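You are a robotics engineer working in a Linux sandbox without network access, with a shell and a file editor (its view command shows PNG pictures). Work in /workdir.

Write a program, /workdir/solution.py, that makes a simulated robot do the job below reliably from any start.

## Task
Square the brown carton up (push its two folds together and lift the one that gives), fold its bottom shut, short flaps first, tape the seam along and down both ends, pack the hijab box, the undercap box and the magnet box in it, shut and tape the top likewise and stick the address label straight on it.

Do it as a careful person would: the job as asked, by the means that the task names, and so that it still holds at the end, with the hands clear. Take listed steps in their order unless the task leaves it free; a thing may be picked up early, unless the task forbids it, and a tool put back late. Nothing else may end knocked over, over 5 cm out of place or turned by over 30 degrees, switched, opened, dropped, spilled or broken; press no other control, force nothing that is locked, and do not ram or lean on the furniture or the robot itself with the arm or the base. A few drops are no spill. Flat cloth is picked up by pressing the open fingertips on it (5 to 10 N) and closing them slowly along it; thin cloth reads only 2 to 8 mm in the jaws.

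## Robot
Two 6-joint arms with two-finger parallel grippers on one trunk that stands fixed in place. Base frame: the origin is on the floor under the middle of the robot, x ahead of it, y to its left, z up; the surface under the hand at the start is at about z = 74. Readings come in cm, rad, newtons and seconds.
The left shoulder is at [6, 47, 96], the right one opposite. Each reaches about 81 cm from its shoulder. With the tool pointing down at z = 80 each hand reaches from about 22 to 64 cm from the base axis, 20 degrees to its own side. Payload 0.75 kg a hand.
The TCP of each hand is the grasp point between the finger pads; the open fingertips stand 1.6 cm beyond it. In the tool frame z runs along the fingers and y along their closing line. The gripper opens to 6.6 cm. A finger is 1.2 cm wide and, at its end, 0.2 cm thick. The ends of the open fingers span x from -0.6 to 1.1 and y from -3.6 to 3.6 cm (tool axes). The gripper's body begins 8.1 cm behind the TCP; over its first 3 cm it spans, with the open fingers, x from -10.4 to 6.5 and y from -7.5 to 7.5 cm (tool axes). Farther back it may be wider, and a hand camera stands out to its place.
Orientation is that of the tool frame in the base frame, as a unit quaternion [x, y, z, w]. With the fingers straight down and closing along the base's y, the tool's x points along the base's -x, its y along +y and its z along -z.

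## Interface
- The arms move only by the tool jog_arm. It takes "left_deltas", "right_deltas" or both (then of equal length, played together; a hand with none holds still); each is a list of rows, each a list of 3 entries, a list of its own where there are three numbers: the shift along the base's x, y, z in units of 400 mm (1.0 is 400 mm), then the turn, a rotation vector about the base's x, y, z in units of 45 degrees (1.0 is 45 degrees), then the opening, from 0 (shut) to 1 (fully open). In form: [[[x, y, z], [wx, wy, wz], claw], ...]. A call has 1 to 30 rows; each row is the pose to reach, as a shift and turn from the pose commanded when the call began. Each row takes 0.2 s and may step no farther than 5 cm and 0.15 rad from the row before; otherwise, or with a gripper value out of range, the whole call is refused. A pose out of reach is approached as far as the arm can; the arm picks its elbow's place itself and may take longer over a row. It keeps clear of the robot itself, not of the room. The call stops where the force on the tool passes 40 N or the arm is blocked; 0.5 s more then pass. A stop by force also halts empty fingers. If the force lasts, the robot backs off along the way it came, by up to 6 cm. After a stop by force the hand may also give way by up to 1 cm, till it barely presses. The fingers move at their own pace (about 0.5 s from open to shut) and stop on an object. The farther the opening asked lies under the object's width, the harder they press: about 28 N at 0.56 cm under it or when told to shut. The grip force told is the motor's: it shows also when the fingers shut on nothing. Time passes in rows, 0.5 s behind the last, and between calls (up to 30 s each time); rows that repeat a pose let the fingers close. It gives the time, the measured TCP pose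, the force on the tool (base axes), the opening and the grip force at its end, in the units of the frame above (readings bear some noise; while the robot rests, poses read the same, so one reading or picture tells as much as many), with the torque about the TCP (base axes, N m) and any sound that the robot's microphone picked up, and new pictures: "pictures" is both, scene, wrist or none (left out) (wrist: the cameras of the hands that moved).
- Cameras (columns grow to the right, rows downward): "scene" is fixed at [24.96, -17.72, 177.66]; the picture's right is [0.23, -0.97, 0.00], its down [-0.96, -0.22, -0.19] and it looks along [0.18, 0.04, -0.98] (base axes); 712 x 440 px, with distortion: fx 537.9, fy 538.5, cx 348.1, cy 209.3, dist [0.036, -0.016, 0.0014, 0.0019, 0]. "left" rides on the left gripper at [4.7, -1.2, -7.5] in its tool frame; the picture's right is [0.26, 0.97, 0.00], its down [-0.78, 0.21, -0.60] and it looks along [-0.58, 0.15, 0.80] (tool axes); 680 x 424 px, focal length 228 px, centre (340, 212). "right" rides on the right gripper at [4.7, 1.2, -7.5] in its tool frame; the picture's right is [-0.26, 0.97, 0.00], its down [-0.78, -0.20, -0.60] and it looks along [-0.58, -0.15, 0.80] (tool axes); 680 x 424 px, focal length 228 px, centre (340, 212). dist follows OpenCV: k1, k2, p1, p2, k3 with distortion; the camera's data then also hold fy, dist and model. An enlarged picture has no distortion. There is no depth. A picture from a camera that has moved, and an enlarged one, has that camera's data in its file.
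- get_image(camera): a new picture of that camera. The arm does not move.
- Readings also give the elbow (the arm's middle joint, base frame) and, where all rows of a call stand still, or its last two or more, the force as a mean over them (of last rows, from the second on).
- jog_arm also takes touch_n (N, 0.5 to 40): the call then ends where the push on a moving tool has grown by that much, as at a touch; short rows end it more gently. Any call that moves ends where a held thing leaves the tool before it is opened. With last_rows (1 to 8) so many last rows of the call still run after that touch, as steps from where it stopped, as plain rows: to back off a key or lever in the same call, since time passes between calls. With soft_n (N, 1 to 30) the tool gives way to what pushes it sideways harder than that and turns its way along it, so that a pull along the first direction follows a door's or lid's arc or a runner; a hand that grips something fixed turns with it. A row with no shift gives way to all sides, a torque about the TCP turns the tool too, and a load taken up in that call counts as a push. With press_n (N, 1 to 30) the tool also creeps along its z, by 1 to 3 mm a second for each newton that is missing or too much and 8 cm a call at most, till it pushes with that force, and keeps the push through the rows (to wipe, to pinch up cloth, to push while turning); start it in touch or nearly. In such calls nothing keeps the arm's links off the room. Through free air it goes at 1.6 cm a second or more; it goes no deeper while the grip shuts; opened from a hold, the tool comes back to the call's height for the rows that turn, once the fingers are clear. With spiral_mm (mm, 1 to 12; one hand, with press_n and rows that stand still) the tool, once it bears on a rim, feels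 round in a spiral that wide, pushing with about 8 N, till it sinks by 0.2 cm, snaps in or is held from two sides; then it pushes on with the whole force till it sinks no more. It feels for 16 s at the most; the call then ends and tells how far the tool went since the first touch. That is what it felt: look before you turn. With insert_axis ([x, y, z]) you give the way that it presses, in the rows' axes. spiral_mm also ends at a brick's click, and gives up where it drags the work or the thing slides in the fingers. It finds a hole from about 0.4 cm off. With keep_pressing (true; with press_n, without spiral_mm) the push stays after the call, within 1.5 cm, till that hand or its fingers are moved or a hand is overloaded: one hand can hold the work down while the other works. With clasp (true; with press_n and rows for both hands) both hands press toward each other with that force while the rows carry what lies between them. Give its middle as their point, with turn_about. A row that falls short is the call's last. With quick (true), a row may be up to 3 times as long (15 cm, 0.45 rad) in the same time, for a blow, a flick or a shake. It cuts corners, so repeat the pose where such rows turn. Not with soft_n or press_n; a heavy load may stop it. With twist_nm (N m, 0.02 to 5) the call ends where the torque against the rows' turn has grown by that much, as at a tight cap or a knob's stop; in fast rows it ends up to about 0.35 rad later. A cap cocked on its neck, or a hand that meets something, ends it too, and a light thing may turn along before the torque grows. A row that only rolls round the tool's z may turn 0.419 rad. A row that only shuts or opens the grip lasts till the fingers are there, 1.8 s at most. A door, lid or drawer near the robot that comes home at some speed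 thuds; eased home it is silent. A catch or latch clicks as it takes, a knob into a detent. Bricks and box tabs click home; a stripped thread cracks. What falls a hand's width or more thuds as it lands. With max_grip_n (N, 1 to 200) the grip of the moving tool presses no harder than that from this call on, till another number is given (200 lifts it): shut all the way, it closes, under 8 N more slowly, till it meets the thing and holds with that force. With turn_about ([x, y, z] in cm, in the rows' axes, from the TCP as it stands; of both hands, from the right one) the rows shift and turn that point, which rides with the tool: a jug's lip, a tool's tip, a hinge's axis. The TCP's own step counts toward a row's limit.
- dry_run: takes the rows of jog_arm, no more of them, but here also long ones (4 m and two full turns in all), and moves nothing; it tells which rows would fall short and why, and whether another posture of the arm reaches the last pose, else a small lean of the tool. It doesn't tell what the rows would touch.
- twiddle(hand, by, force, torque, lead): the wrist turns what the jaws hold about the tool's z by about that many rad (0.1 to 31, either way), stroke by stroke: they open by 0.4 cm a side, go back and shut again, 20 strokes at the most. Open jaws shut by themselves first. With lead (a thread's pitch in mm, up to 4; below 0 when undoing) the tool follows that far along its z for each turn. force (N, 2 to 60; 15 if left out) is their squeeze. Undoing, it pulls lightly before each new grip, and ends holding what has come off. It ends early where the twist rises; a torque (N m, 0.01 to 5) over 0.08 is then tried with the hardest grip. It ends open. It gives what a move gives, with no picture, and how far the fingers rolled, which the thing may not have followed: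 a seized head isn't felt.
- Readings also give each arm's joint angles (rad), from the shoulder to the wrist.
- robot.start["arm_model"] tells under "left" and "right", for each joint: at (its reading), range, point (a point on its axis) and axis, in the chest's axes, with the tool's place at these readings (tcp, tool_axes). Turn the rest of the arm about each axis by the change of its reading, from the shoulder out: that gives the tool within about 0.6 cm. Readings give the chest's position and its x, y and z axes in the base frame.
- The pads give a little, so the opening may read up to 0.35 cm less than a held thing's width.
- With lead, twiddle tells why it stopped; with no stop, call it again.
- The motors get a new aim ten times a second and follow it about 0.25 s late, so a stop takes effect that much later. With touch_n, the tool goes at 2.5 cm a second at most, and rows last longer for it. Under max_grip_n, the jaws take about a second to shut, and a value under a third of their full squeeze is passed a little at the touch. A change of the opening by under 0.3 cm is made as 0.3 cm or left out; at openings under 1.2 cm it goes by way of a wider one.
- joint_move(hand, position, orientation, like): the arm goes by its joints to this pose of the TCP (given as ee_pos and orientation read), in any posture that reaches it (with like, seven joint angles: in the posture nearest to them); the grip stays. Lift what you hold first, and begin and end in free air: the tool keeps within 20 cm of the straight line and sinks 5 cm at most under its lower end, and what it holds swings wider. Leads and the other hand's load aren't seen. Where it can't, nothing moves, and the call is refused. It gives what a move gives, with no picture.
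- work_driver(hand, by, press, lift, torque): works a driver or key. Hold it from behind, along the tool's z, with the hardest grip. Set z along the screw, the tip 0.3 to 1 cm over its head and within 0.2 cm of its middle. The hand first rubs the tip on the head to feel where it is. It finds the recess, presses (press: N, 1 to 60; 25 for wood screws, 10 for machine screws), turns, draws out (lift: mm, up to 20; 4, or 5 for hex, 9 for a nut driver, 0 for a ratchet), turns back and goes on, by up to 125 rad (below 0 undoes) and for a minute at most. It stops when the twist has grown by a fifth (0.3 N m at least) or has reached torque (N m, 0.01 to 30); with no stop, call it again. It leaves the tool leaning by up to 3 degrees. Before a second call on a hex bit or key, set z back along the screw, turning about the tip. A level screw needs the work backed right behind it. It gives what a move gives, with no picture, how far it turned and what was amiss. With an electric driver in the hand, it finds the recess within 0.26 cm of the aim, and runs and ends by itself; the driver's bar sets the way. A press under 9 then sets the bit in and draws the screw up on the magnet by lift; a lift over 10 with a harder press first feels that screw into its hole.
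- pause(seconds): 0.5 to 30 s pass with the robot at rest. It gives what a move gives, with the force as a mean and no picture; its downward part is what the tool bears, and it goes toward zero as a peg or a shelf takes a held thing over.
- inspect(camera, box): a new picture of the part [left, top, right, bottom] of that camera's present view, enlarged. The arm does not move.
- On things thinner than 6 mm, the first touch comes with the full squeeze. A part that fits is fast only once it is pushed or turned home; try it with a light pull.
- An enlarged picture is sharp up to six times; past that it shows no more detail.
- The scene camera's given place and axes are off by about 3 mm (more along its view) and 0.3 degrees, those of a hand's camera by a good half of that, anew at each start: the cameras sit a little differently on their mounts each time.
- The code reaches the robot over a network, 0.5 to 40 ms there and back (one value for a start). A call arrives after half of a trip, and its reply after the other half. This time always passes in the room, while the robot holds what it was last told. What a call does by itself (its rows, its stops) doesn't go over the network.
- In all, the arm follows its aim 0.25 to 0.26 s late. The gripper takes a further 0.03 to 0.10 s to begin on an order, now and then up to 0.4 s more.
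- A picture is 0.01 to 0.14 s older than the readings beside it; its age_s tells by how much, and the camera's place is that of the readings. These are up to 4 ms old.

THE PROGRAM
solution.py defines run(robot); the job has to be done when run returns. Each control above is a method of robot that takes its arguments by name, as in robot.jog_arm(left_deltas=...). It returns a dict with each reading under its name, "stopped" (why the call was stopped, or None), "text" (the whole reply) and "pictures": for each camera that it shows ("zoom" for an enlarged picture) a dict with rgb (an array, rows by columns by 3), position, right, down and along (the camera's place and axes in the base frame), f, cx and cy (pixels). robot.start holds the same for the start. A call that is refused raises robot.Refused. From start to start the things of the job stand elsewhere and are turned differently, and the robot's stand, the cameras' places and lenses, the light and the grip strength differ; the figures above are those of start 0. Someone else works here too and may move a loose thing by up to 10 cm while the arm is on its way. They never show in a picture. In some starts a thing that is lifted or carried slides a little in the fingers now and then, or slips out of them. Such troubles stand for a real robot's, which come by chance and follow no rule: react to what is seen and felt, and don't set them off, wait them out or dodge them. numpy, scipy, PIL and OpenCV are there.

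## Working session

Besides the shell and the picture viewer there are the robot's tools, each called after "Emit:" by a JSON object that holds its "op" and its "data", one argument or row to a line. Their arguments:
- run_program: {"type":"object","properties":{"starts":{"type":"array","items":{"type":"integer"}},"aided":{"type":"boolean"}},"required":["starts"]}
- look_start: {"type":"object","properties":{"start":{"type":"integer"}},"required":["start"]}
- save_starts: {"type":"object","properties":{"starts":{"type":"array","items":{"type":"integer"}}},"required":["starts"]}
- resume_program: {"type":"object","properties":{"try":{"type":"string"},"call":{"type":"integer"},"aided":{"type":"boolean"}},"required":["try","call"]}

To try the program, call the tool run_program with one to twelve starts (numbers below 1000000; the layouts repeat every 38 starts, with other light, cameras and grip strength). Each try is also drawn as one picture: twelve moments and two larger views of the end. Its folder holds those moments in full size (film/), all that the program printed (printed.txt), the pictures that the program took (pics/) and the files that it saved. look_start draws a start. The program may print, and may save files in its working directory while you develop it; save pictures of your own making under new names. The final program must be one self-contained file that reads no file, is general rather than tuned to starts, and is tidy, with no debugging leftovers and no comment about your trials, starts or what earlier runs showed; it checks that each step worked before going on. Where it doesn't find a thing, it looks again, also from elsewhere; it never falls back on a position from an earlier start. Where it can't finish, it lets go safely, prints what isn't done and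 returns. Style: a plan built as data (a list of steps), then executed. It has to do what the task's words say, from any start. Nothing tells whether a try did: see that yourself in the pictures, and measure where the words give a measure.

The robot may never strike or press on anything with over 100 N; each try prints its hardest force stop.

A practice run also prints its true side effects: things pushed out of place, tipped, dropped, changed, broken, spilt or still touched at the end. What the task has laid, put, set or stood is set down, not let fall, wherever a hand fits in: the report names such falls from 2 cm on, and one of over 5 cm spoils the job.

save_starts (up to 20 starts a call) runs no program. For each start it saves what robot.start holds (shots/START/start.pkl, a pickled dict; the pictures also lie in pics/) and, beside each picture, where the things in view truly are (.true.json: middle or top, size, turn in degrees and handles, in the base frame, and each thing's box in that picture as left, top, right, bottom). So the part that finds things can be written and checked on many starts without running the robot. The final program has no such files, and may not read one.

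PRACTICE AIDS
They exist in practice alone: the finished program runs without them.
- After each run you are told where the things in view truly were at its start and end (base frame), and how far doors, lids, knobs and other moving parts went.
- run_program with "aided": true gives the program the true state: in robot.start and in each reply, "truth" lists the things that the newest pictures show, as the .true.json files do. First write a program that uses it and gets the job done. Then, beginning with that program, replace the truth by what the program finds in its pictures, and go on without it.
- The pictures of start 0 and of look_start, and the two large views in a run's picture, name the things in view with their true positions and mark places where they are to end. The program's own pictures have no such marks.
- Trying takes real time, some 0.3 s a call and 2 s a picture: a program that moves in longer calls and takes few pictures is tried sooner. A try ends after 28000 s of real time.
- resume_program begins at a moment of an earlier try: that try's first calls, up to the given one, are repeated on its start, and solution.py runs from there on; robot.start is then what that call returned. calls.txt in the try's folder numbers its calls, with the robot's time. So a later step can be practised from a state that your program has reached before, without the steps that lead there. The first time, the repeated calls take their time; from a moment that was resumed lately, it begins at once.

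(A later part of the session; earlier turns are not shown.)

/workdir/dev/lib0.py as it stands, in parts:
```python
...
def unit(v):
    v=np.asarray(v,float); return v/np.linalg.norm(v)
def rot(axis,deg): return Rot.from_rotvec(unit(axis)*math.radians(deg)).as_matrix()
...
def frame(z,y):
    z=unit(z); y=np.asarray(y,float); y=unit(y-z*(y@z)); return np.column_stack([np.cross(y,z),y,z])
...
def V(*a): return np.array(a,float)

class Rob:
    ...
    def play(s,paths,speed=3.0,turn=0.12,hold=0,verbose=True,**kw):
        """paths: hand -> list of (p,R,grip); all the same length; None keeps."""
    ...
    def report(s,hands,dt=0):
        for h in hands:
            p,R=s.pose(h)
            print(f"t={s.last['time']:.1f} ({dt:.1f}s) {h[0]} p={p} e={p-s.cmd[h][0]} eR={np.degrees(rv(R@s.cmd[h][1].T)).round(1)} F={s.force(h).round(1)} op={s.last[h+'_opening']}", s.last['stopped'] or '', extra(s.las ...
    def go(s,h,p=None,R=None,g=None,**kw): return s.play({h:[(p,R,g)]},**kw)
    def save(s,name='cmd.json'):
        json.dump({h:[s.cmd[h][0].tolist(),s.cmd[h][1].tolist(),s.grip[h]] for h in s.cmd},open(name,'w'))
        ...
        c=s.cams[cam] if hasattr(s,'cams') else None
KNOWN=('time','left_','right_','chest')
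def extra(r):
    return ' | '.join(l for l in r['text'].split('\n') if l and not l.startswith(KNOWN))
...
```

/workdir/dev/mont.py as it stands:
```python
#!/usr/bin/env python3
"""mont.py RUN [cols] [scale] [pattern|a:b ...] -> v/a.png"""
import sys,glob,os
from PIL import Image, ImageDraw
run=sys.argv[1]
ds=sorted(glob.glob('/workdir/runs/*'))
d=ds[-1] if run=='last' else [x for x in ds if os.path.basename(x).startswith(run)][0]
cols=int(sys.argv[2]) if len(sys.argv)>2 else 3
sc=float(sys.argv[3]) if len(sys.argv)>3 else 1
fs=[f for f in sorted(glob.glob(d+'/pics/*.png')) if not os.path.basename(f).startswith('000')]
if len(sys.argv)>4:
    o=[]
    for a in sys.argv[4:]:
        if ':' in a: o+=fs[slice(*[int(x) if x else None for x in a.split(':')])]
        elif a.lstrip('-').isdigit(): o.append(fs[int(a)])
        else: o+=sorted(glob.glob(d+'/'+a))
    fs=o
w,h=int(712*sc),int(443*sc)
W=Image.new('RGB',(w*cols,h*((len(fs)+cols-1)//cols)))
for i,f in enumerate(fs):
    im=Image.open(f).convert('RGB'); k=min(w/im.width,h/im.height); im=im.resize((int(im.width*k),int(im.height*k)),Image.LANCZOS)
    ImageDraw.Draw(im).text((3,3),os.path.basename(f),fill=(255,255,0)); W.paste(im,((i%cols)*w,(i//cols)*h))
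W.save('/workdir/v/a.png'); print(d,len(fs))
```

Emit:
{"op": "run_program", "data": {
  "starts": [4],
  "aided": true
}}

```text
start 4: the program ran to its end; ended at 24 s after 17 calls; force stops 0; side effects: none; picture: runs/005_start4/film.png
truly, at the start (base frame, cm): brown carton middle [46.0, -6.6, 74.2], turned -78.0 degrees; hijab box middle [39.3, 20.2, 75.9], turned -77.0 degrees; brown carton inside top [41.6, -7.6, 81.8], turned -78.0 degrees; undercap box middle [55.9, 15.4, 75.7], turned -165.0 degrees; magnet box middle [43.9, 33.8, 75.3], turned 28.0 degrees; address label middle [54.8, 30.6, 81.5], turned -94.0 degrees; brown carton left bottom flap middle [36.9, -5.0, 74.8], turned to 0.0 degrees (shut 90.0, open 0.0); brown carton front bottom flap middle [37.3, -8.5, 74.2], turned to 0.0 degrees (shut 90.0, open 0.0); brown carton left wall middle [45.2, -3.2, 74.8], turned to 2.0 degrees (shut 90.0, open 0.0); brown carton back bottom flap middle [40.4, -23.2, 75.1], turned to 0.0 degrees (shut 90.0, open 0.0); brown carton back wall middle [49.1, -21.3, 75.1], turned to 178.0 degrees (shut 90.0, open 0.0); brown carton left top flap middle [53.5, -1.4, 74.8], turned to 0.0 degrees (shut 90.0, open 0.0); brown carton front top flap middle [54.7, -4.8, 74.2], turned to 0.0 degrees (shut 90.0, open 0.0); rung bracket middle [32.5, 40.5, 76.1], turned -94.0 degrees; rung bracket middle [38.3, 40.5, 76.1], turned -90.0 degrees; brown carton back top flap middle [57.8, -19.4, 75.1], turned to 0.0 degrees (shut 90.0, open 0.0)
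truly, at the end (base frame, cm): brown carton middle [46.0, -6.6, 74.2], turned -78.0 degrees; hijab box middle [39.3, 20.2, 75.9], turned -77.0 degrees; brown carton inside top [41.6, -7.6, 81.8], turned -78.0 degrees; undercap box middle [55.9, 15.4, 75.7], turned -165.0 degrees; magnet box middle [43.9, 33.8, 75.3], turned 28.0 degrees; address label middle [54.8, 30.6, 81.5], turned -94.0 degrees; brown carton left wall middle [45.2, -3.2, 74.8], turned to 2.0 degrees (shut 90.0, open 0.0); brown carton left bottom flap middle [36.9, -5.0, 74.8], turned to 0.0 degrees (shut 90.0, open 0.0); brown carton left top flap middle [53.5, -1.4, 74.8], turned to 0.0 degrees (shut 90.0, open 0.0); brown carton back wall middle [49.1, -21.3, 75.1], turned to 178.0 degrees (shut 90.0, open 0.0); brown carton front bottom flap middle [37.3, -8.5, 74.2], turned to 0.0 degrees (shut 90.0, open 0.0); brown carton front top flap middle [54.7, -4.8, 74.2], turned to 0.0 degrees (shut 90.0, open 0.0); brown carton back bottom flap middle [40.4, -23.2, 75.1], turned to 0.0 degrees (shut 90.0, open 0.0); brown carton back top flap middle [57.8, -19.4, 75.1], turned to 0.0 degrees (shut 90.0, open 0.0); red tape gun middle [49.9, -41.5, 76.9], turned 16.0 degrees; label feeder middle [57.4, 30.5, 77.7], turned -94.0 degrees
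truly, parts that move: brown carton left bottom flap turns from 90 (shut) to 0 (open) degrees: 0 at the start, 0 to 0 on the way, 0 at the end; brown carton front bottom flap turns from 90 (shut) to 0 (open) degrees: 0 at the start, 0 to 0 on the way, 0 at the end; brown carton left wall turns from 90 (shut) to 0 (open) degrees: 2 at the start, 2 to 2 on the way, 2 at the end; brown carton back bottom flap turns from 90 (shut) to 0 (open) degrees: 0 at the start, 0 to 0 on the way, 0 at the end; brown carton back wall turns from 90 (shut) to 0 (open) degrees: 178 at the start, 178 to 178 on the way, 178 at the end; brown carton left top flap turns from 90 (shut) to 0 (open) degrees: 0 at the start, 0 to 0 on the way, 0 at the end; brown carton front top flap turns from 90 (shut) to 0 (open) degrees: 0 at the start, 0 to 0 on the way, 0 at the end; brown carton back top flap turns from 90 (shut) to 0 (open) degrees: 0 at the start, 0 to 0 on the way, 0 at the end
of: [5.061, -0.873]
     [('', [46.0, -6.6, 74.2]), ('left wall', 2.0), ('left bottom flap', 0.0), ('left top flap', 0.0), ('back wall', 178.0), ('front bottom flap', 0.0), ('back top flap', 0.0), ('front top flap', 0.0), ('back bottom flap', 0.0)]
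t=12.6 (0.9s) r p=[ 52.38 -32.83  77.04] e=[ 1.1  -1.37  1.43] eR=[ 0.8 -0.2 -0.8] F=[ 9.5 -5.7 12.8] op=4.03  right joints allow a turn about the tool's z of: [5.061, -0.873]
     [('', [46.0, -6.6, 74.2]), ('left wall', 2.0), ('left bottom flap', 0.0), ('left top flap', 0.0), ('back wall', 178.0), ('back top flap', 0.0), ('front bottom flap', 0.0), ('front top flap', 0.0), ('back bottom flap', 0.0)]
t=13.9 (0.8s) r p=[ 50.8  -30.77  79.72] e=[-0.32 -0.1  -0.71] eR=[0.1 2.8 0.5] F=[13.5  1.4 -8.2] op=3.99  right joints allow a turn about the tool's z of: [5.061, -0.873]
     [('', [46.0, -6.6, 74.2]), ('left wall', 2.0), ('back wall', 178.0), ('left bottom flap', 0.0), ('left top flap', 0.0), ('back top flap', 0.0), ('back bottom flap', 0.0), ('front bottom flap', 0.0), ('front top flap', 0.0)]
t=15.7 (0.8s) r p=[ 49.72 -26.71  85.17] e=[-0.56  0.04 -0.98] eR=[-0.1  3.2  0.7] F=[ 3.9  1.4 -7.2] op=3.99  right joints allow a turn about the tool's z of: [4.887, -1.047]
     [('', [46.0, -6.6, 74.2]), ('left wall', 2.0), ('left bottom flap', 0.0), ('left top flap', 0.0), ('back wall', 178.0), ('front bottom flap', 0.0), ('back bottom flap', 0.0), ('front top flap', 0.0), ('back top flap', 0.0)]
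t=17.8 (0.9s) r p=[ 47.92 -18.36  88.34] e=[-0.56 -0.1  -0.97] eR=[-0.7  3.3  1.1] F=[-0.6 -0.7 -4.3] op=3.99  right joints allow a turn about the tool's z of: [4.712, -1.222]
     [('', [46.0, -6.6, 74.2]), ('left wall', 2.0), ('left bottom flap', 0.0), ('left top flap', 0.0), ('back wall', 178.0), ('front bottom flap', 0.0), ('front top flap', 0.0), ('back bottom flap', 0.0), ('back top flap', 0.0)]
t=18.8 (0.7s) r p=[ 49.46 -24.07  88.59] e=[-0.27  0.06 -0.72] eR=[-0.3  2.8  0.2] F=[14.4  4.7 -5.2] op=3.99  right joints allow a turn about the tool's z of: [4.712, -1.222]
     [('', [46.0, -6.6, 74.2]), ('left wall', 2.0), ('left bottom flap', 0.0), ('left top flap', 0.0), ('back wall', 178.0), ('front bottom flap', 0.0), ('front top flap', 0.0), ('back top flap', 0.0), ('back bottom flap', 0.0)]
     [('', [46.0, -6.6, 74.2]), ('left wall', 2.0), ('left bottom flap', 0.0), ('left top flap', 0.0), ('back wall', 178.0), ('front bottom flap', 0.0), ('front top flap', 0.0), ('back bottom flap', 0.0), ('back top flap', 0.0)]
```

```bash
cd /workdir; sed -i "s/KNOWN=('time','left_','right_','chest')/KNOWN=('time','left_','right_','chest','left joints allow','right joints allow')/" dev/lib0.py; cut -c1-110 runs/005_start4/printed.txt | head -22; dev/mont.py last 3 0.8 0:6
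```

```text
t=3.8 (0.9s) l p=[42.85  6.99 89.35] e=[-0.33  0.34 -0.15] eR=[ 0.3  1.7 -0.2] F=[-9.8  8.9  1.5] op=3.99  lef
t=3.8 (0.9s) r p=[ 51.51 -34.91  89.41] e=[-0.5  -0.02  0.1 ] eR=[-0.   2.   0.2] F=[-12.5   0.3   1.7] op=3.9
t=5.1 (1.2s) l p=[43.09  6.65 78.83] e=[-0.09 -0.    0.33] eR=[-0.3  1.2 -0.1] F=[ 1.9 -0.8  4.1] op=3.99  lef
t=5.1 (1.2s) r p=[ 51.81 -34.71  78.94] e=[-0.2   0.18  0.63] eR=[0.2 1.5 1. ] F=[ 2.4 -0.8  5.2] op=3.99  lef
t=5.9 (0.3s) l p=[43.09  6.6  77.83] e=[-0.09 -0.05  0.33] eR=[-0.5  1.1 -0.3] F=[ 1.1 -1.9  4.9] op=3.99  lef
t=5.9 (0.3s) r p=[ 51.71 -34.04  78.18] e=[-0.3   0.85  0.87] eR=[0.7 1.2 1.6] F=[-5.1  0.3 10.7] op=3.99  lef
t=6.6 (0.3s) l p=[43.05  6.64 77.4 ] e=[-0.13 -0.01  0.4 ] eR=[-0.5  1.1 -0.3] F=[ 2.3 -2.2  4.5] op=3.99  lef
t=6.6 (0.3s) r p=[ 51.76 -33.9   78.  ] e=[-0.25  0.99  1.19] eR=[1.  0.9 1.9] F=[-7.8  1.1 12.4] op=3.99  lef
t=7.3 (0.3s) l p=[43.04  6.67 76.81] e=[-0.14  0.02  0.31] eR=[-0.5  1.1 -0.2] F=[ 1.6 -1.4  4.6] op=3.99  lef
t=7.3 (0.3s) r p=[ 51.84 -33.73  77.78] e=[-0.17  1.16  1.47] eR=[1.2 0.5 2.2] F=[-8.1  1.5 14.8] op=3.99  lef
t=8.0 (0.3s) l p=[43.02  6.7  76.3 ] e=[-0.16  0.05  0.3 ] eR=[-0.4  1.3 -0.1] F=[ 0.6 -0.3  4.1] op=3.99  lef
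t=8.0 (0.3s) r p=[ 51.94 -33.52  77.52] e=[-0.07  1.37  1.71] eR=[1.4 0.1 2.6] F=[-8.2  2.1 17. ] op=3.99  lef
t=8.9 (0.3s) l p=[42.98  6.75 75.78] e=[-0.2   0.1   0.28] eR=[-0.3  1.4 -0.3] F=[-2.   1.4  4.5] op=3.99  lef
t=8.9 (0.3s) r p=[ 52.04 -33.34  77.34] e=[0.03 1.55 2.03] eR=[ 1.6 -0.   2.6] F=[-10.    2.4  19.9] op=4.01  
t=9.6 (0.3s) l p=[43.02  6.72 75.5 ] e=[-0.16  0.07  0.5 ] eR=[-0.4  1.2 -0.3] F=[ 2.3 -2.   4.1] op=3.99  lef
t=9.6 (0.3s) r p=[ 52.1  -33.19  77.22] e=[0.09 1.7  2.41] eR=[1.7 0.2 2.1] F=[-10.3   2.2  24.6] op=4.03  lef
t=10.3 (0.3s) l p=[43.04  6.72 75.31] e=[-0.14  0.07  0.81] eR=[-0.6  1.2 -0.2] F=[-2.9  1.8 10.8] op=3.95  le
t=10.3 (0.3s) r p=[ 52.17 -33.15  77.15] e=[0.16 1.74 2.84] eR=[1.7 0.2 1.8] F=[-14.9   1.7  30.4] op=4.05  le
t=11.4 (1.3s) l p=[43.16  5.13 75.77] e=[-0.44  0.44 -0.03] eR=[-0.3  1.4 -0.3] F=[-10.9  10.3   3.8] op=3.99 
t=11.4 (1.3s) r p=[ 52.27 -33.01  77.11] e=[ 0.67 -0.08  1.5 ] eR=[ 1.1 -0.1  0.7] F=[ 8.6 -1.7 13.8] op=4.03 
     [('', [46.0, -6.6, 74.2]), ('left wall', 2.0), ('left bottom flap', 0.0), ('left top flap', 0.0), ('back 
t=12.6 (0.9s) r p=[ 52.38 -32.83  77.04] e=[ 1.1  -1.37  1.43] eR=[ 0.8 -0.2 -0.8] F=[ 9.5 -5.7 12.8] op=4.03 
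/workdir/runs/005_start4 6
```

View /workdir/v/a.png

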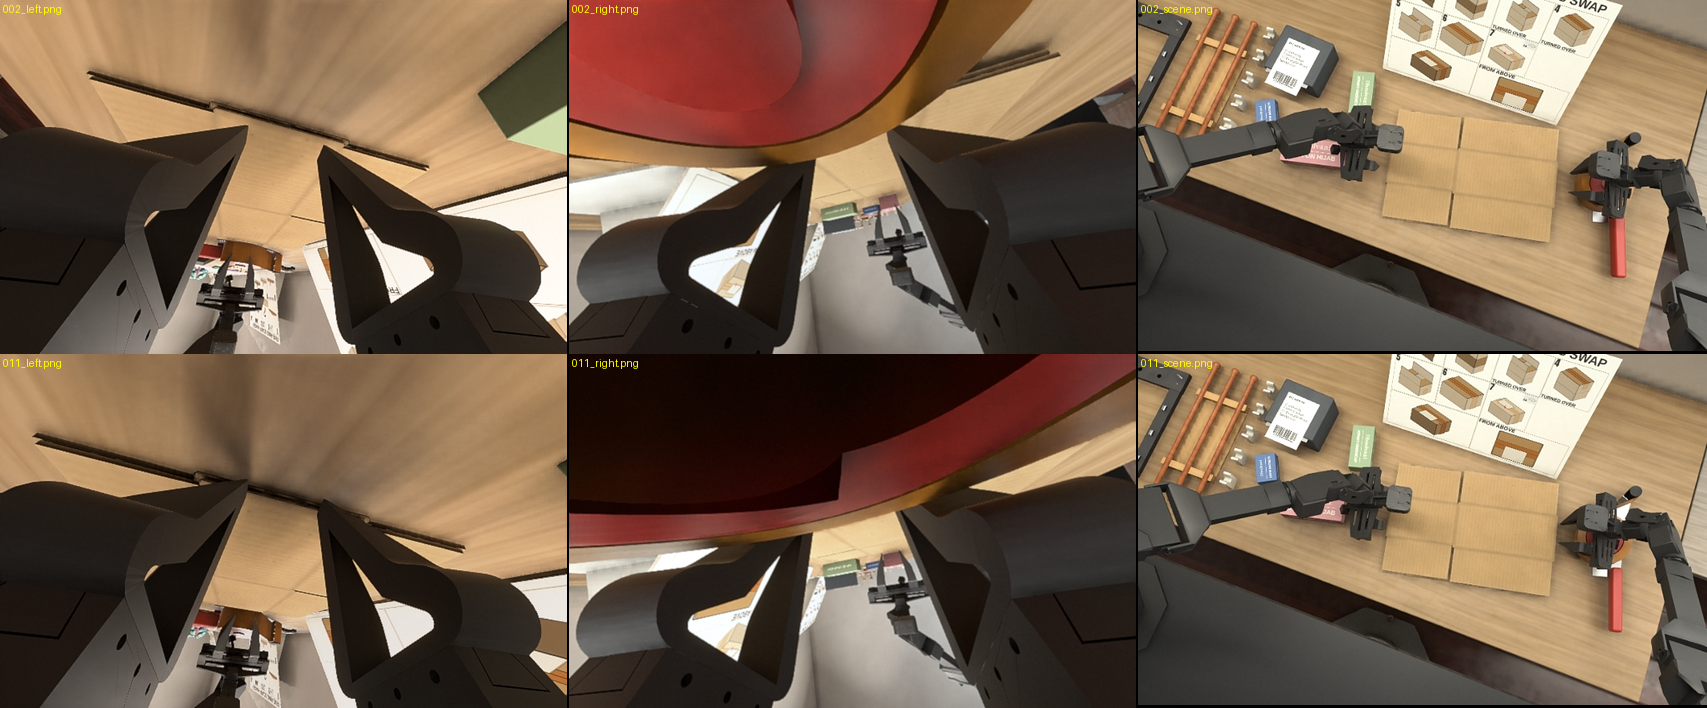

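```bash
cd /workdir; cat >> dev/lib0.py <<'EOF'
def walls(r):
    o=[]
    for t in r.get('truth') or []:
        if t['name']=='brown carton': o.append(f"C{t['centre']} yaw{t['yaw']} tilt{t['tilt']}")
        elif 'brown' in t['name'] and 'now' in t: o.append(''.join(w[0].upper() if i==0 else w[0] for i,w in enumerate(t['name'].split()[2:])) .replace('f','',0)+f"={t['now']:.0f}")
    print('     ',' '.join(sorted(o)))
def lean(d,tilt,roll=0):
    """tool leaning its fingers toward d, natural roll (camera under)"""
    d=unit(d); z=-Z*math.cos(math.radians(tilt))+d*math.sin(math.radians(tilt))
    return frame(z,np.cross(Z,d))@rot(Z,roll)
def tip(p,R): return V(*p)-1.6*R[:,2]
def hd(deg): return V(math.cos(math.radians(deg)),math.sin(math.radians(deg)),0)
EOF
cat > solution.py <<'EOF'
import sys; sys.path.insert(0,'/workdir/dev')
from lib0 import *
def run(robot):
    b=Rob(robot); cam=robot.start['pictures']['scene']
    u=hd(-86); n=np.cross(Z,u)
    c=V(38.9,-12.4,74); A=c-11*u; B=c+11*u; C=B+15*u
    RL=lean(u,25); RR=lean(-u,25)
    b.play({'left':[(tip(A-2*u+14*Z,RL),RL,0.6)],'right':[(tip(C+2*u+14*Z,RR),RR,0.6)]},verbose=False)
    b.play({'left':[(tip(A-2*u+2*Z,RL),RL)],'right':[(tip(C+2*u+2*Z,RR),RR)]},verbose=False)
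    for dz in (0,-0.6):
        b.play({'left':[(tip(A-2*u+dz*Z,RL),RL)],'right':[(tip(C+2*u+dz*Z,RR),RR)]})
    b.play({'left':[(tip(A-0*u-0.3*Z,RL),RL)],'right':[(tip(C+0*u-0.1*Z,RR),RR)]},speed=1,pictures='both'); walls(b.last)
    b.play({'right':[(tip(C-1.5*u-0.1*Z,RR),RR)]},speed=0.5,pictures='both'); walls(b.last)
    arc=lambda a,r=13.5: B+0.5*Z+r*(u*math.cos(math.radians(a))+Z*math.sin(math.radians(a)))
    for a0,a1 in((0,20),(20,50),(50,90)):
        b.play({'right':[(tip(arc(a),RR),lean(-u,25+a*0.3)) for a in range(a0+5,a1+1,5)]},pictures='scene'); walls(b.last)
    b.play({'right':[(tip(arc(90)+6*u,RR),None)]},pictures='scene'); walls(b.last)
    b.last=robot.pause(seconds=5); walls(robot.get_image(camera='scene'))
    b.save()
EOF
```

```text
(no output)
```

Emit:
{"op": "run_program", "data": {
  "starts": [10],
  "aided": true
}}

```text
start 10: the program ran to its end; ended at 21 s after 12 calls; force stops 1, the hardest at 40 N; side effects: swap carton left is still touched; picture: runs/006_start10/film.png
truly, at the start (base frame, cm): brown carton middle [38.9, -12.4, 74.2], turned -86.0 degrees; hijab box middle [44.0, 14.5, 75.9], turned -120.0 degrees; brown carton inside top [34.4, -12.6, 81.8], turned -86.0 degrees; undercap box middle [31.1, 13.8, 75.7], turned 18.0 degrees; magnet box middle [38.8, 28.4, 75.3], turned 109.0 degrees; address label middle [57.0, 12.6, 81.5], turned -98.0 degrees; brown carton left bottom flap middle [30.2, -9.4, 74.8], turned to 0.0 degrees (shut 90.0, open 0.0); brown carton left wall middle [38.6, -8.8, 74.8], turned to 2.0 degrees (shut 90.0, open 0.0); brown carton front bottom flap middle [30.0, -12.9, 74.2], turned to 0.0 degrees (shut 90.0, open 0.0); brown carton left top flap middle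 [47.1, -8.3, 74.8], turned to 0.0 degrees (shut 90.0, open 0.0); rung bracket middle [38.3, 35.5, 76.1], turned -90.0 degrees; rung bracket middle [44.1, 35.5, 76.1], turned -86.0 degrees; brown carton front top flap middle [47.7, -11.8, 74.2], turned to 0.0 degrees (shut 90.0, open 0.0); brown carton back bottom flap middle [31.0, -27.9, 75.1], turned to 0.0 degrees (shut 90.0, open 0.0); rung bracket middle [32.5, 35.5, 76.1], turned -94.0 degrees; brown carton back wall middle [39.8, -27.3, 75.1], turned to 178.0 degrees (shut 90.0, open 0.0)
truly, at the end (base frame, cm): brown carton middle [39.9, -10.5, 74.2], turned -83.0 degrees; hijab box middle [44.0, 14.5, 75.9], turned -120.0 degrees; brown carton inside top [35.5, -11.0, 81.8], turned -83.0 degrees; undercap box middle [31.1, 13.8, 75.7], turned 18.0 degrees; magnet box middle [38.8, 28.4, 75.3], turned 109.0 degrees; address label middle [57.0, 12.6, 81.5], turned -98.0 degrees; brown carton left wall middle [39.4, -6.4, 77.4], turned to 22.1 degrees (shut 90.0, open 0.0); brown carton back wall middle [41.5, -24.3, 80.2], turned to 157.9 degrees (shut 90.0, open 0.0); brown carton left top flap middle [47.9, -5.5, 77.4], turned to 0.0 degrees (shut 90.0, open 0.0); brown carton left bottom flap middle [31.0, -7.4, 77.4], turned to 0.0 degrees (shut 90.0, open 0.0); brown carton back bottom flap middle [32.7, -25.3, 80.2], turned to -0.0 degrees (shut 90.0, open 0.0); brown carton right bottom flap middle [33.5, -29.4, 77.0], turned to -0.0 degrees (shut 90.0, open 0.0); brown carton front top flap middle [48.7, -9.5, 74.2], turned to 1.0 degrees (shut 90.0, open 0.0); brown carton front bottom flap middle [31.1, -11.5, 74.2], turned to 0.0 degrees (shut 90.0, open 0.0); brown carton back top flap middle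 [50.3, -23.3, 80.2], turned to -0.0 degrees (shut 90.0, open 0.0); red tape gun middle [48.3, -48.1, 76.9], turned 16.0 degrees
truly, parts that move: brown carton left bottom flap turns from 90 (shut) to 0 (open) degrees: 0 at the start, 0 to 0 on the way, 0 at the end; brown carton left wall turns from 90 (shut) to 0 (open) degrees: 2 at the start, 2 to 72.7 on the way, 22.1 at the end; brown carton front bottom flap turns from 90 (shut) to 0 (open) degrees: 0 at the start, 0 to 0 on the way, 0 at the end; brown carton left top flap turns from 90 (shut) to 0 (open) degrees: 0 at the start, 0 to 0 on the way, 0 at the end; brown carton front top flap turns from 90 (shut) to 0 (open) degrees: 0 at the start, 0 to 1 on the way, 1 at the end; brown carton back bottom flap turns from 90 (shut) to 0 (open) degrees: 0 at the start, 0 to 0 on the way, -0 at the end; brown carton back wall turns from 90 (shut) to 0 (open) degrees: 178 at the start, 107.3 to 178 on the way, 157.9 at the end; brown carton back top flap turns from 90 (shut) to 0 (open) degrees: 0 at the start, 0 to 0 on the way, -0 at the end
3  0.5] F=[-7.4 10.9 21.6] op=3.89  
t=6.3 (0.6s) r p=[ 41.5  -40.67  76.56] e=[0.6  0.34 1.71] eR=[ 0.9 -0.5  1.8] F=[-4.6 -0.7 23.2] op=3.86  
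t=7.3 (1.5s) l p=[38.48  0.85 76.37] e=[0. 0. 0.] eR=[0. 0. 0.] F=[ 8.1 -9.   0.5] op=3.98 stopped in row 3 (left hand): the force on the tool passed its limit at 40 N (the readings are from after the stop); the commanded pose is now the measured one stops so far: 1, the hardest at 40 N | stopped in row 3 (left hand): the force on the tool passed its limit at 40 N (the readings are from after the stop); the commanded pose is now the measured one
t=7.3 (1.5s) r p=[ 41.47 -40.63  76.66] e=[0. 0. 0.] eR=[0. 0. 0.] F=[-8.2  1.2  3. ] op=3.98 stopped in row 3 (left hand): the force on the tool passed its limit at 40 N (the readings are from after the stop); the commanded pose is now the measured one stops so far: 1, the hardest at 40 N | stopped in row 3 (left hand): the force on the tool passed its limit at 40 N (the readings are from after the stop); the commanded pose is now the measured one
      Btf=0 Bw=178 C[38.9, -12.4, 74.2] yaw-86.0 tilt0 Ftf=0 Lbf=0 Ltf=0 Lw=2 Rbf=-0 Rtf=-0 Rw=2
t=9.2 (1.6s) r p=[ 41.4  -38.34  75.76] e=[ 0.74 -0.83  0.41] eR=[ 0.1 -1.3 -0.2] F=[ 2.1 -5.9 13.8] op=3.92  stops so far: 1, the hardest at 40 N
      Btf=0 Bw=178 C[38.6, -10.9, 74.3] yaw-85.0 tilt1 Ftf=0 Lbf=0 Ltf=0 Lw=2 Rbf=-0 Rtf=-0 Rw=2
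t=10.6 (1.3s) r p=[ 40.76 -38.03  79.83] e=[ 0.16 -1.33 -0.74] eR=[-1.2  0.3 -0.5] F=[ 1.1 -7.3 -7.2] op=4.0  stops so far: 1, the hardest at 40 N
      Bbf=0 Bw=178 C[38.8, -10.8, 75.5] yaw-85.0 tilt6 Ftf=0 Lbf=0 Ltf=0 Lw=2 Rbf=-0 Rtf=-0 Rw=2
t=12.3 (1.6s) r p=[ 40.74 -34.32  85.46] e=[ 0.42 -1.62 -0.83] eR=[-1.   0.6 -2. ] F=[-0.8 -6.5 -3.8] op=3.98  stops so far: 1, the hardest at 40 N
      Bbf=0 Btf=0 Bw=137 C[38.9, -10.6, 74.3] yaw-85.0 tilt1 Ftf=1 Lbf=0 Ltf=0 Lw=43 Rbf=-0 Rtf=-0 Rw=43
t=14.5 (2.0s) r p=[ 41.62 -27.57  89.51] e=[ 1.91 -3.52  0.06] eR=[-1.4 -1.  -4.3] F=[ -4.1 -22.3  12.8] op=4.06  stops so far: 1, the hardest at 40 N
      Bbf=0 Btf=0 Bw=107 C[40.0, -10.1, 74.3] yaw-86.0 tilt1 Fbf=0 Lbf=0 Ltf=0 Lw=73 Rbf=-0 Rtf=-0 Rw=73
t=15.4 (1.1s) r p=[ 40.76 -30.15  89.5 ] e=[ 0.63 -0.12  0.05] eR=[-0.6 -0.6 -1.1] F=[ 3.6 -0.7  3. ] op=4.0  stops so far: 1, the hardest at 40 N
      Bbf=0 Bw=122 C[40.2, -10.2, 74.4] yaw-85.0 tilt1 Fbf=0 Ftf=1 Lbf=0 Ltf=0 Lw=58 Rbf=-0 Rtf=-0 Rw=58
      Bbf=-0 Btf=-0 Bw=158 C[39.9, -10.5, 74.2] yaw-83.0 tilt0 Fbf=0 Ftf=1 Lbf=0 Ltf=0 Lw=22 Rbf=-0 Rw=22
```

```bash
cd /workdir; dev/mont.py last 4 0.7
```

```text
/workdir/runs/006_start10 10
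```

View /workdir/v/a.png

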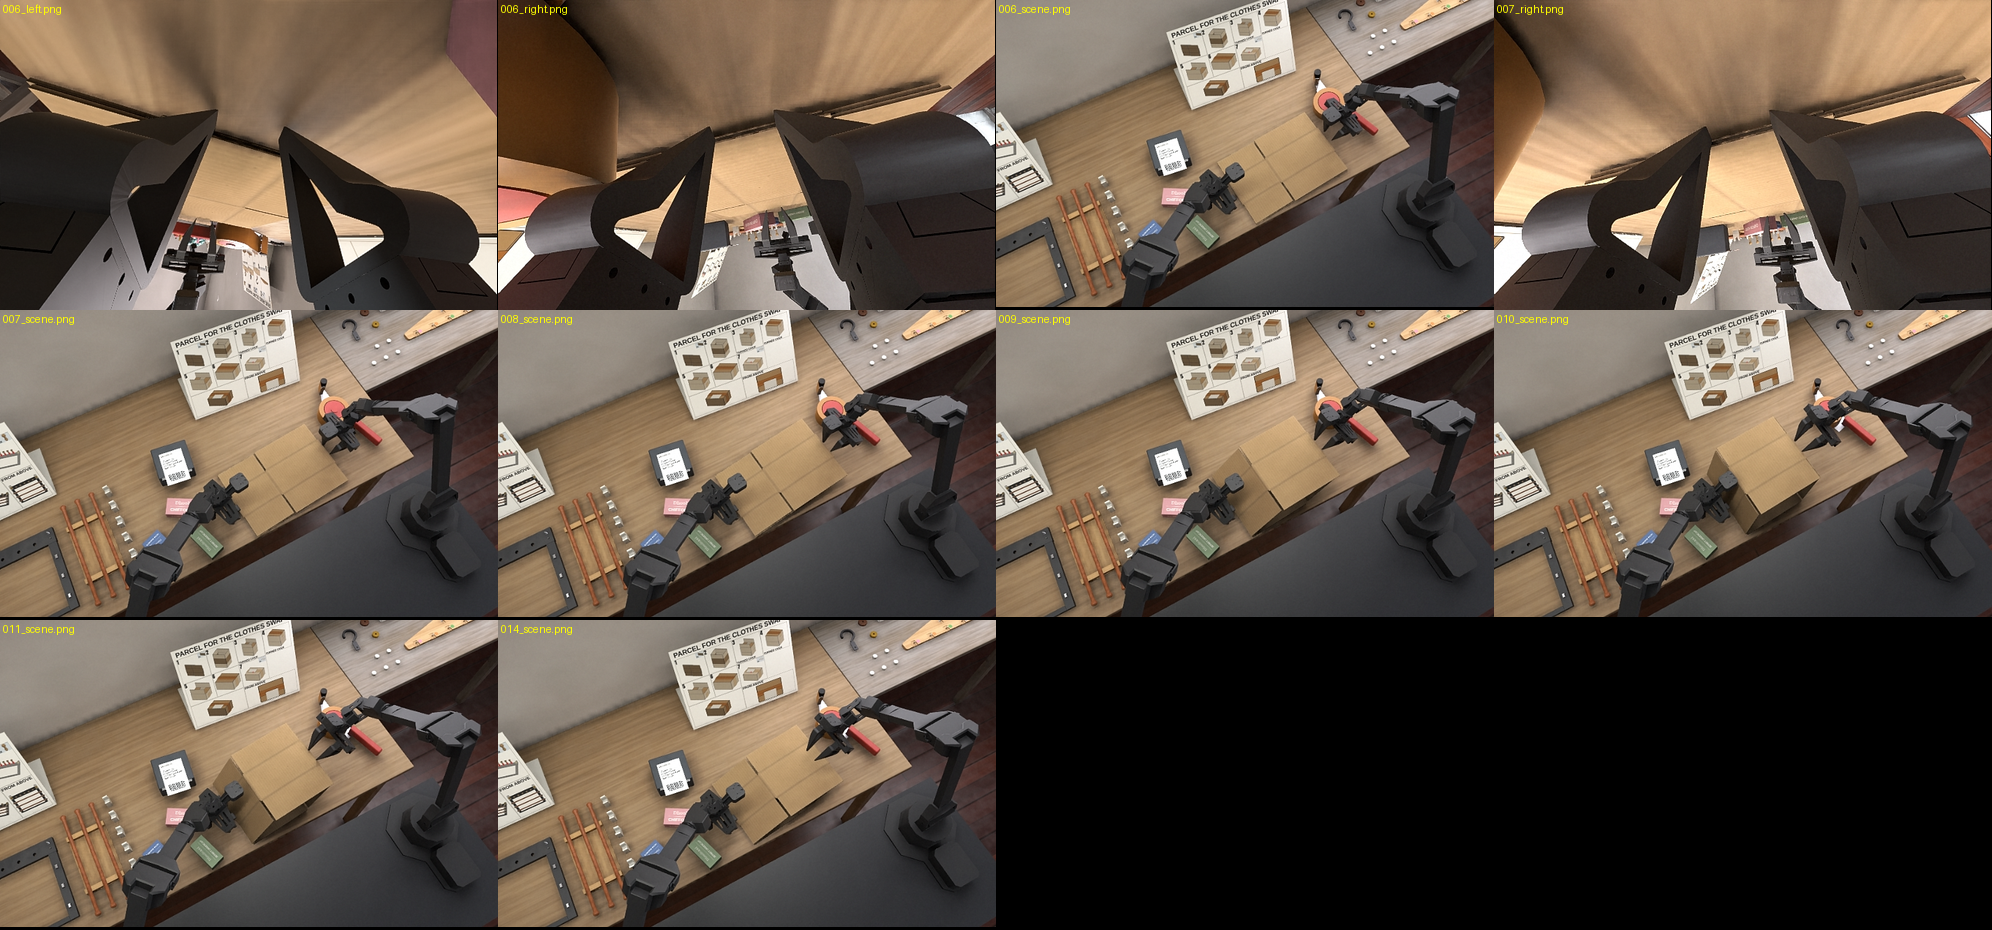

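```bash
cd /workdir; python3 - <<'EOF'
s=open('dev/lib0.py').read()
s=s.replace("s.last['stopped'] or '', extra(s.last))","(s.last['stopped'] or '')[:110], extra(s.last))").replace("'right joints allow')","'right joints allow','stop')")
open('dev/lib0.py','w').write(s)
EOF
cat > solution.py <<'EOF'
import sys; sys.path.insert(0,'/workdir/dev')
from lib0 import *
def run(robot):
    b=Rob(robot); cam=robot.start['pictures']['scene']
    u=hd(-86); n=np.cross(Z,u)
    c=V(38.9,-12.4,74); A=c-11*u; B=c+11*u; C=B+15*u
    RL=lean(u,48); RR=lean(-u,25)
    q=dict(verbose=False)
    b.play({'left':[(tip(A-1.2*u+14*Z,RL),RL,0.6)],'right':[(tip(C+1.5*u+14*Z,RR),RR,0.6)]},**q)
    b.play({'left':[(tip(A-1.2*u+2*Z,RL),RL)],'right':[(tip(C+1.5*u+2*Z,RR),RR)]},**q)
    b.play({'left':[(tip(A-1.2*u+0.3*Z,RL),RL)],'right':[(tip(C+1.5*u+0.3*Z,RR),RR)]})
    b.play({'right':[(tip(C-2*u+0.3*Z,RR),RR)]},speed=0.5,pictures='scene',**q); walls(b.last)
    B=B-0.6*u
    def arc(a,r=13.5): return B+0.5*Z+r*(u*math.cos(math.radians(a))+Z*math.sin(math.radians(a)))
    def sweep(a0,a1,**k):
        st=5 if a1>a0 else -5
        b.play({'right':[(tip(arc(a),lean(-u,25+a*0.4)),lean(-u,25+a*0.4)) for a in range(a0+st,a1+st,st)]},pictures='scene',**k); walls(b.last)
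    sweep(0,60,**q); sweep(60,90)
    sweep(90,50,**q)
    sweep(50,105); sweep(105,60,**q)
    sweep(60,120); sweep(120,60,**q)
    b.save()
EOF
```

```text
(no output)
```

Emit:
{"op": "run_program", "data": {
  "starts": [10],
  "aided": true
}}

```text
start 10: the program ran to its end; ended at 25 s after 11 calls; force stops 0; side effects: none; picture: runs/007_start10/film.png
truly, at the start (base frame, cm): brown carton middle [38.9, -12.4, 74.2], turned -86.0 degrees; hijab box middle [44.0, 14.5, 75.9], turned -120.0 degrees; brown carton inside top [34.4, -12.6, 81.8], turned -86.0 degrees; undercap box middle [31.1, 13.8, 75.7], turned 18.0 degrees; magnet box middle [38.8, 28.4, 75.3], turned 109.0 degrees; address label middle [57.0, 12.6, 81.5], turned -98.0 degrees; brown carton left bottom flap middle [30.2, -9.4, 74.8], turned to 0.0 degrees (shut 90.0, open 0.0); brown carton left wall middle [38.6, -8.8, 74.8], turned to 2.0 degrees (shut 90.0, open 0.0); brown carton front bottom flap middle [30.0, -12.9, 74.2], turned to 0.0 degrees (shut 90.0, open 0.0); brown carton left top flap middle [47.1, -8.3, 74.8], turned to 0.0 degrees (shut 90.0, open 0.0); rung bracket middle [38.3, 35.5, 76.1], turned -90.0 degrees; rung bracket middle [44.1, 35.5, 76.1], turned -86.0 degrees; brown carton front top flap middle [47.7, -11.8, 74.2], turned to 0.0 degrees (shut 90.0, open 0.0); brown carton back bottom flap middle [31.0, -27.9, 75.1], turned to 0.0 degrees (shut 90.0, open 0.0); rung bracket middle [32.5, 35.5, 76.1], turned -94.0 degrees; brown carton back wall middle [39.8, -27.3, 75.1], turned to 178.0 degrees (shut 90.0, open 0.0)
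truly, at the end (base frame, cm): brown carton middle [38.6, -11.4, 74.2], turned -86.0 degrees; hijab box middle [44.0, 14.5, 75.9], turned -120.0 degrees; brown carton inside top [34.2, -11.7, 81.8], turned -86.0 degrees; undercap box middle [31.1, 13.8, 75.7], turned 18.0 degrees; magnet box middle [38.8, 28.4, 75.3], turned 109.0 degrees; address label middle [57.0, 12.6, 81.5], turned -98.0 degrees; brown carton left wall middle [38.4, -7.9, 74.8], turned to 2.0 degrees (shut 90.0, open 0.0); brown carton left top flap middle [46.8, -7.3, 74.8], turned to 0.0 degrees (shut 90.0, open 0.0); brown carton left bottom flap middle [29.9, -8.5, 74.8], turned to 0.0 degrees (shut 90.0, open 0.0); brown carton back wall middle [39.7, -26.4, 75.1], turned to 178.0 degrees (shut 90.0, open 0.0); brown carton front top flap middle [47.5, -10.8, 74.2], turned to -0.0 degrees (shut 90.0, open 0.0); brown carton back bottom flap middle [30.9, -27.0, 75.1], turned to 0.0 degrees (shut 90.0, open 0.0); brown carton front bottom flap middle [29.8, -12.0, 74.2], turned to 0.0 degrees (shut 90.0, open 0.0); brown carton back top flap middle [48.6, -25.7, 75.1], turned to 0.0 degrees (shut 90.0, open 0.0); red tape gun middle [47.6, -48.0, 76.9], turned 18.0 degrees; label feeder middle [59.6, 12.2, 77.7], turned -98.0 degrees
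truly, parts that move: brown carton left bottom flap turns from 90 (shut) to 0 (open) degrees: 0 at the start, 0 to 0 on the way, 0 at the end; brown carton left wall turns from 90 (shut) to 0 (open) degrees: 2 at the start, 2 to 2 on the way, 2 at the end; brown carton front bottom flap turns from 90 (shut) to 0 (open) degrees: 0 at the start, 0 to 0 on the way, 0 at the end; brown carton left top flap turns from 90 (shut) to 0 (open) degrees: 0 at the start, 0 to 0 on the way, 0 at the end; brown carton front top flap turns from 90 (shut) to 0 (open) degrees: 0 at the start, 0 to 0 on the way, -0 at the end; brown carton back bottom flap turns from 90 (shut) to 0 (open) degrees: 0 at the start, 0 to 0 on the way, 0 at the end; brown carton back wall turns from 90 (shut) to 0 (open) degrees: 178 at the start, 178 to 178 on the way, 178 at the end; brown carton back top flap turns from 90 (shut) to 0 (open) degrees: 0 at the start, 0 to 0 on the way, 0 at the end
t=5.6 (0.3s) l p=[37.85  1.09 76.16] e=[-0.12  0.13  0.79] eR=[-0.6  0.5 -0.8] F=[-5.7  7.   8.9] op=3.92  
t=5.6 (0.3s) r p=[ 41.08 -40.18  76.8 ] e=[0.21 0.33 1.05] eR=[1.  0.7 1.3] F=[-2.5  1.9 10.3] op=3.98  
      Bbf=0 Btf=0 Bw=178 C[38.7, -11.4, 74.6] yaw-86.0 tilt2 Fbf=0 Ftf=-0 Lbf=0 Ltf=0 Lw=2
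      Bbf=0 Btf=0 Bw=178 C[38.7, -11.3, 74.5] yaw-86.0 tilt2 Fbf=0 Ftf=-0 Lbf=0 Ltf=0 Lw=2
t=12.2 (1.2s) r p=[ 39.57 -24.25  89.34] e=[-0.15 -0.08  0.56] eR=[-0.1  1.   0.5] F=[-3.5 -0.1  2.7] op=4.0  
      Bbf=0 Btf=0 Bw=178 C[38.6, -11.4, 74.2] yaw-86.0 tilt0 Fbf=0 Ftf=-0 Lbf=0 Ltf=0 Lw=2
      Bbf=0 Btf=0 Bw=178 C[38.6, -11.4, 74.2] yaw-86.0 tilt0 Fbf=0 Ftf=-0 Lbf=0 Ltf=0 Lw=2
t=17.0 (1.3s) r p=[ 39.28 -20.83  88.5 ] e=[-0.2  -0.07  0.33] eR=[0.2 0.9 0.8] F=[-2.3 -0.5  4. ] op=4.0  
      Bbf=0 Btf=0 Bw=178 C[38.6, -11.4, 74.2] yaw-86.0 tilt0 Fbf=0 Ftf=-0 Lbf=0 Ltf=0 Lw=2
      Bbf=0 Btf=0 Bw=178 C[38.6, -11.4, 74.2] yaw-86.0 tilt0 Fbf=0 Ftf=-0 Lbf=0 Ltf=0 Lw=2
t=22.3 (1.5s) r p=[ 38.94 -17.78  87.  ] e=[-0.32 -0.21  0.34] eR=[-0.3  1.2  0.9] F=[-7.7 -2.3  4.9] op=4.0  
      Bbf=0 Btf=0 Bw=178 C[38.6, -11.4, 74.2] yaw-86.0 tilt0 Fbf=0 Ftf=-0 Lbf=0 Ltf=0 Lw=2
      Bbf=0 Btf=0 Bw=178 C[38.6, -11.4, 74.2] yaw-86.0 tilt0 Fbf=0 Ftf=-0 Lbf=0 Ltf=0 Lw=2
```

```bash
cd /workdir; dev/mont.py last 4 0.7
```

```text
/workdir/runs/007_start10 8
```

View /workdir/v/a.png

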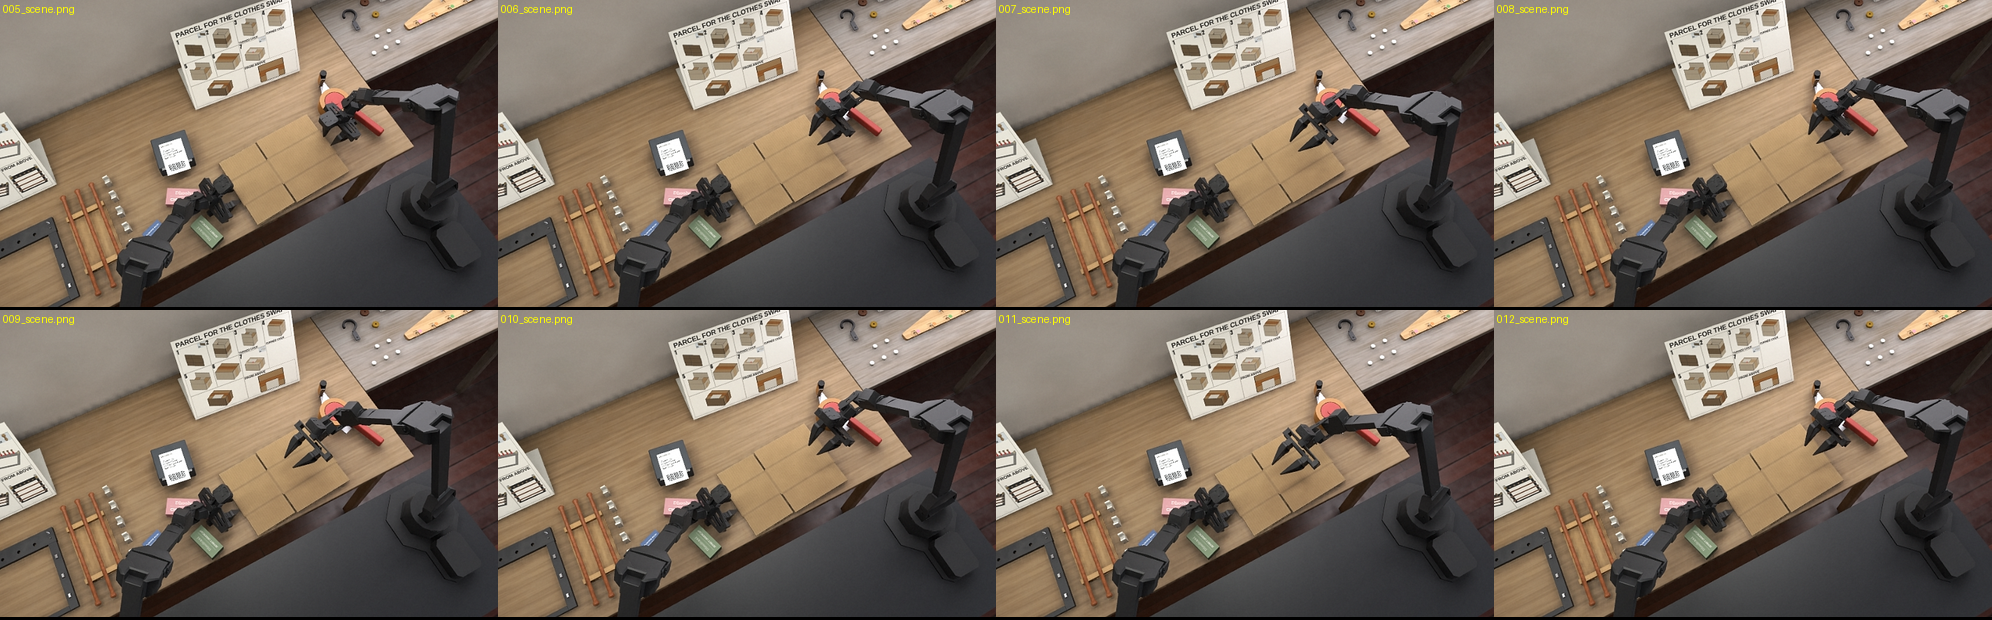

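```bash
cd /workdir; cat > solution.py <<'EOF'
import sys; sys.path.insert(0,'/workdir/dev')
from lib0 import *
def run(robot):
    b=Rob(robot); cam=robot.start['pictures']['scene']
    u=hd(-86); n=np.cross(Z,u)
    c=V(38.9,-12.4,74); A=c-11*u; B=c+11*u; C=B+15*u
    RL=lean(u,48); RR=lean(-u,5)
    q=dict(verbose=False)
    b.play({'left':[(tip(A-4.2*u+14*Z,RL),RL,0.6)],'right':[(tip(C+1.8*u+14*Z,RR),RR,0.6)]},**q)
    b.play({'left':[(tip(A-4.2*u+2*Z,RL),RL)],'right':[(tip(C+1.8*u+2*Z,RR),RR)]},**q)
    b.play({'left':[(tip(A-4.2*u+0.3*Z,RL),RL)],'right':[(tip(C+1.8*u+0.1*Z,RR),RR)]})
    b.play({'right':[(tip(C-4.5*u+0.1*Z,RR),RR)]},speed=0.5,pictures='both'); walls(b.last)
    B=B-3.6*u
    def arc(a,r=14.2): return B+0.2*Z+(r-min(a,30)/25)*(u*math.cos(math.radians(a))+Z*math.sin(math.radians(a)))
    Ra=lambda a: lean(-u,min(5+a*0.8,70))
    def sweep(a0,a1,**k):
        st=5 if a1>a0 else -5
        b.play({'right':[(tip(arc(a),Ra(a)),Ra(a)) for a in range(a0+st,a1+st,st)]},pictures='scene',**k); walls(b.last)
    sweep(0,20); sweep(20,60,**q); sweep(60,90)
    sweep(90,40,**q)
    sweep(40,105); sweep(105,50,**q)
    sweep(50,120); sweep(120,60,**q)
    b.save()
EOF
```

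```text
(no output)
```

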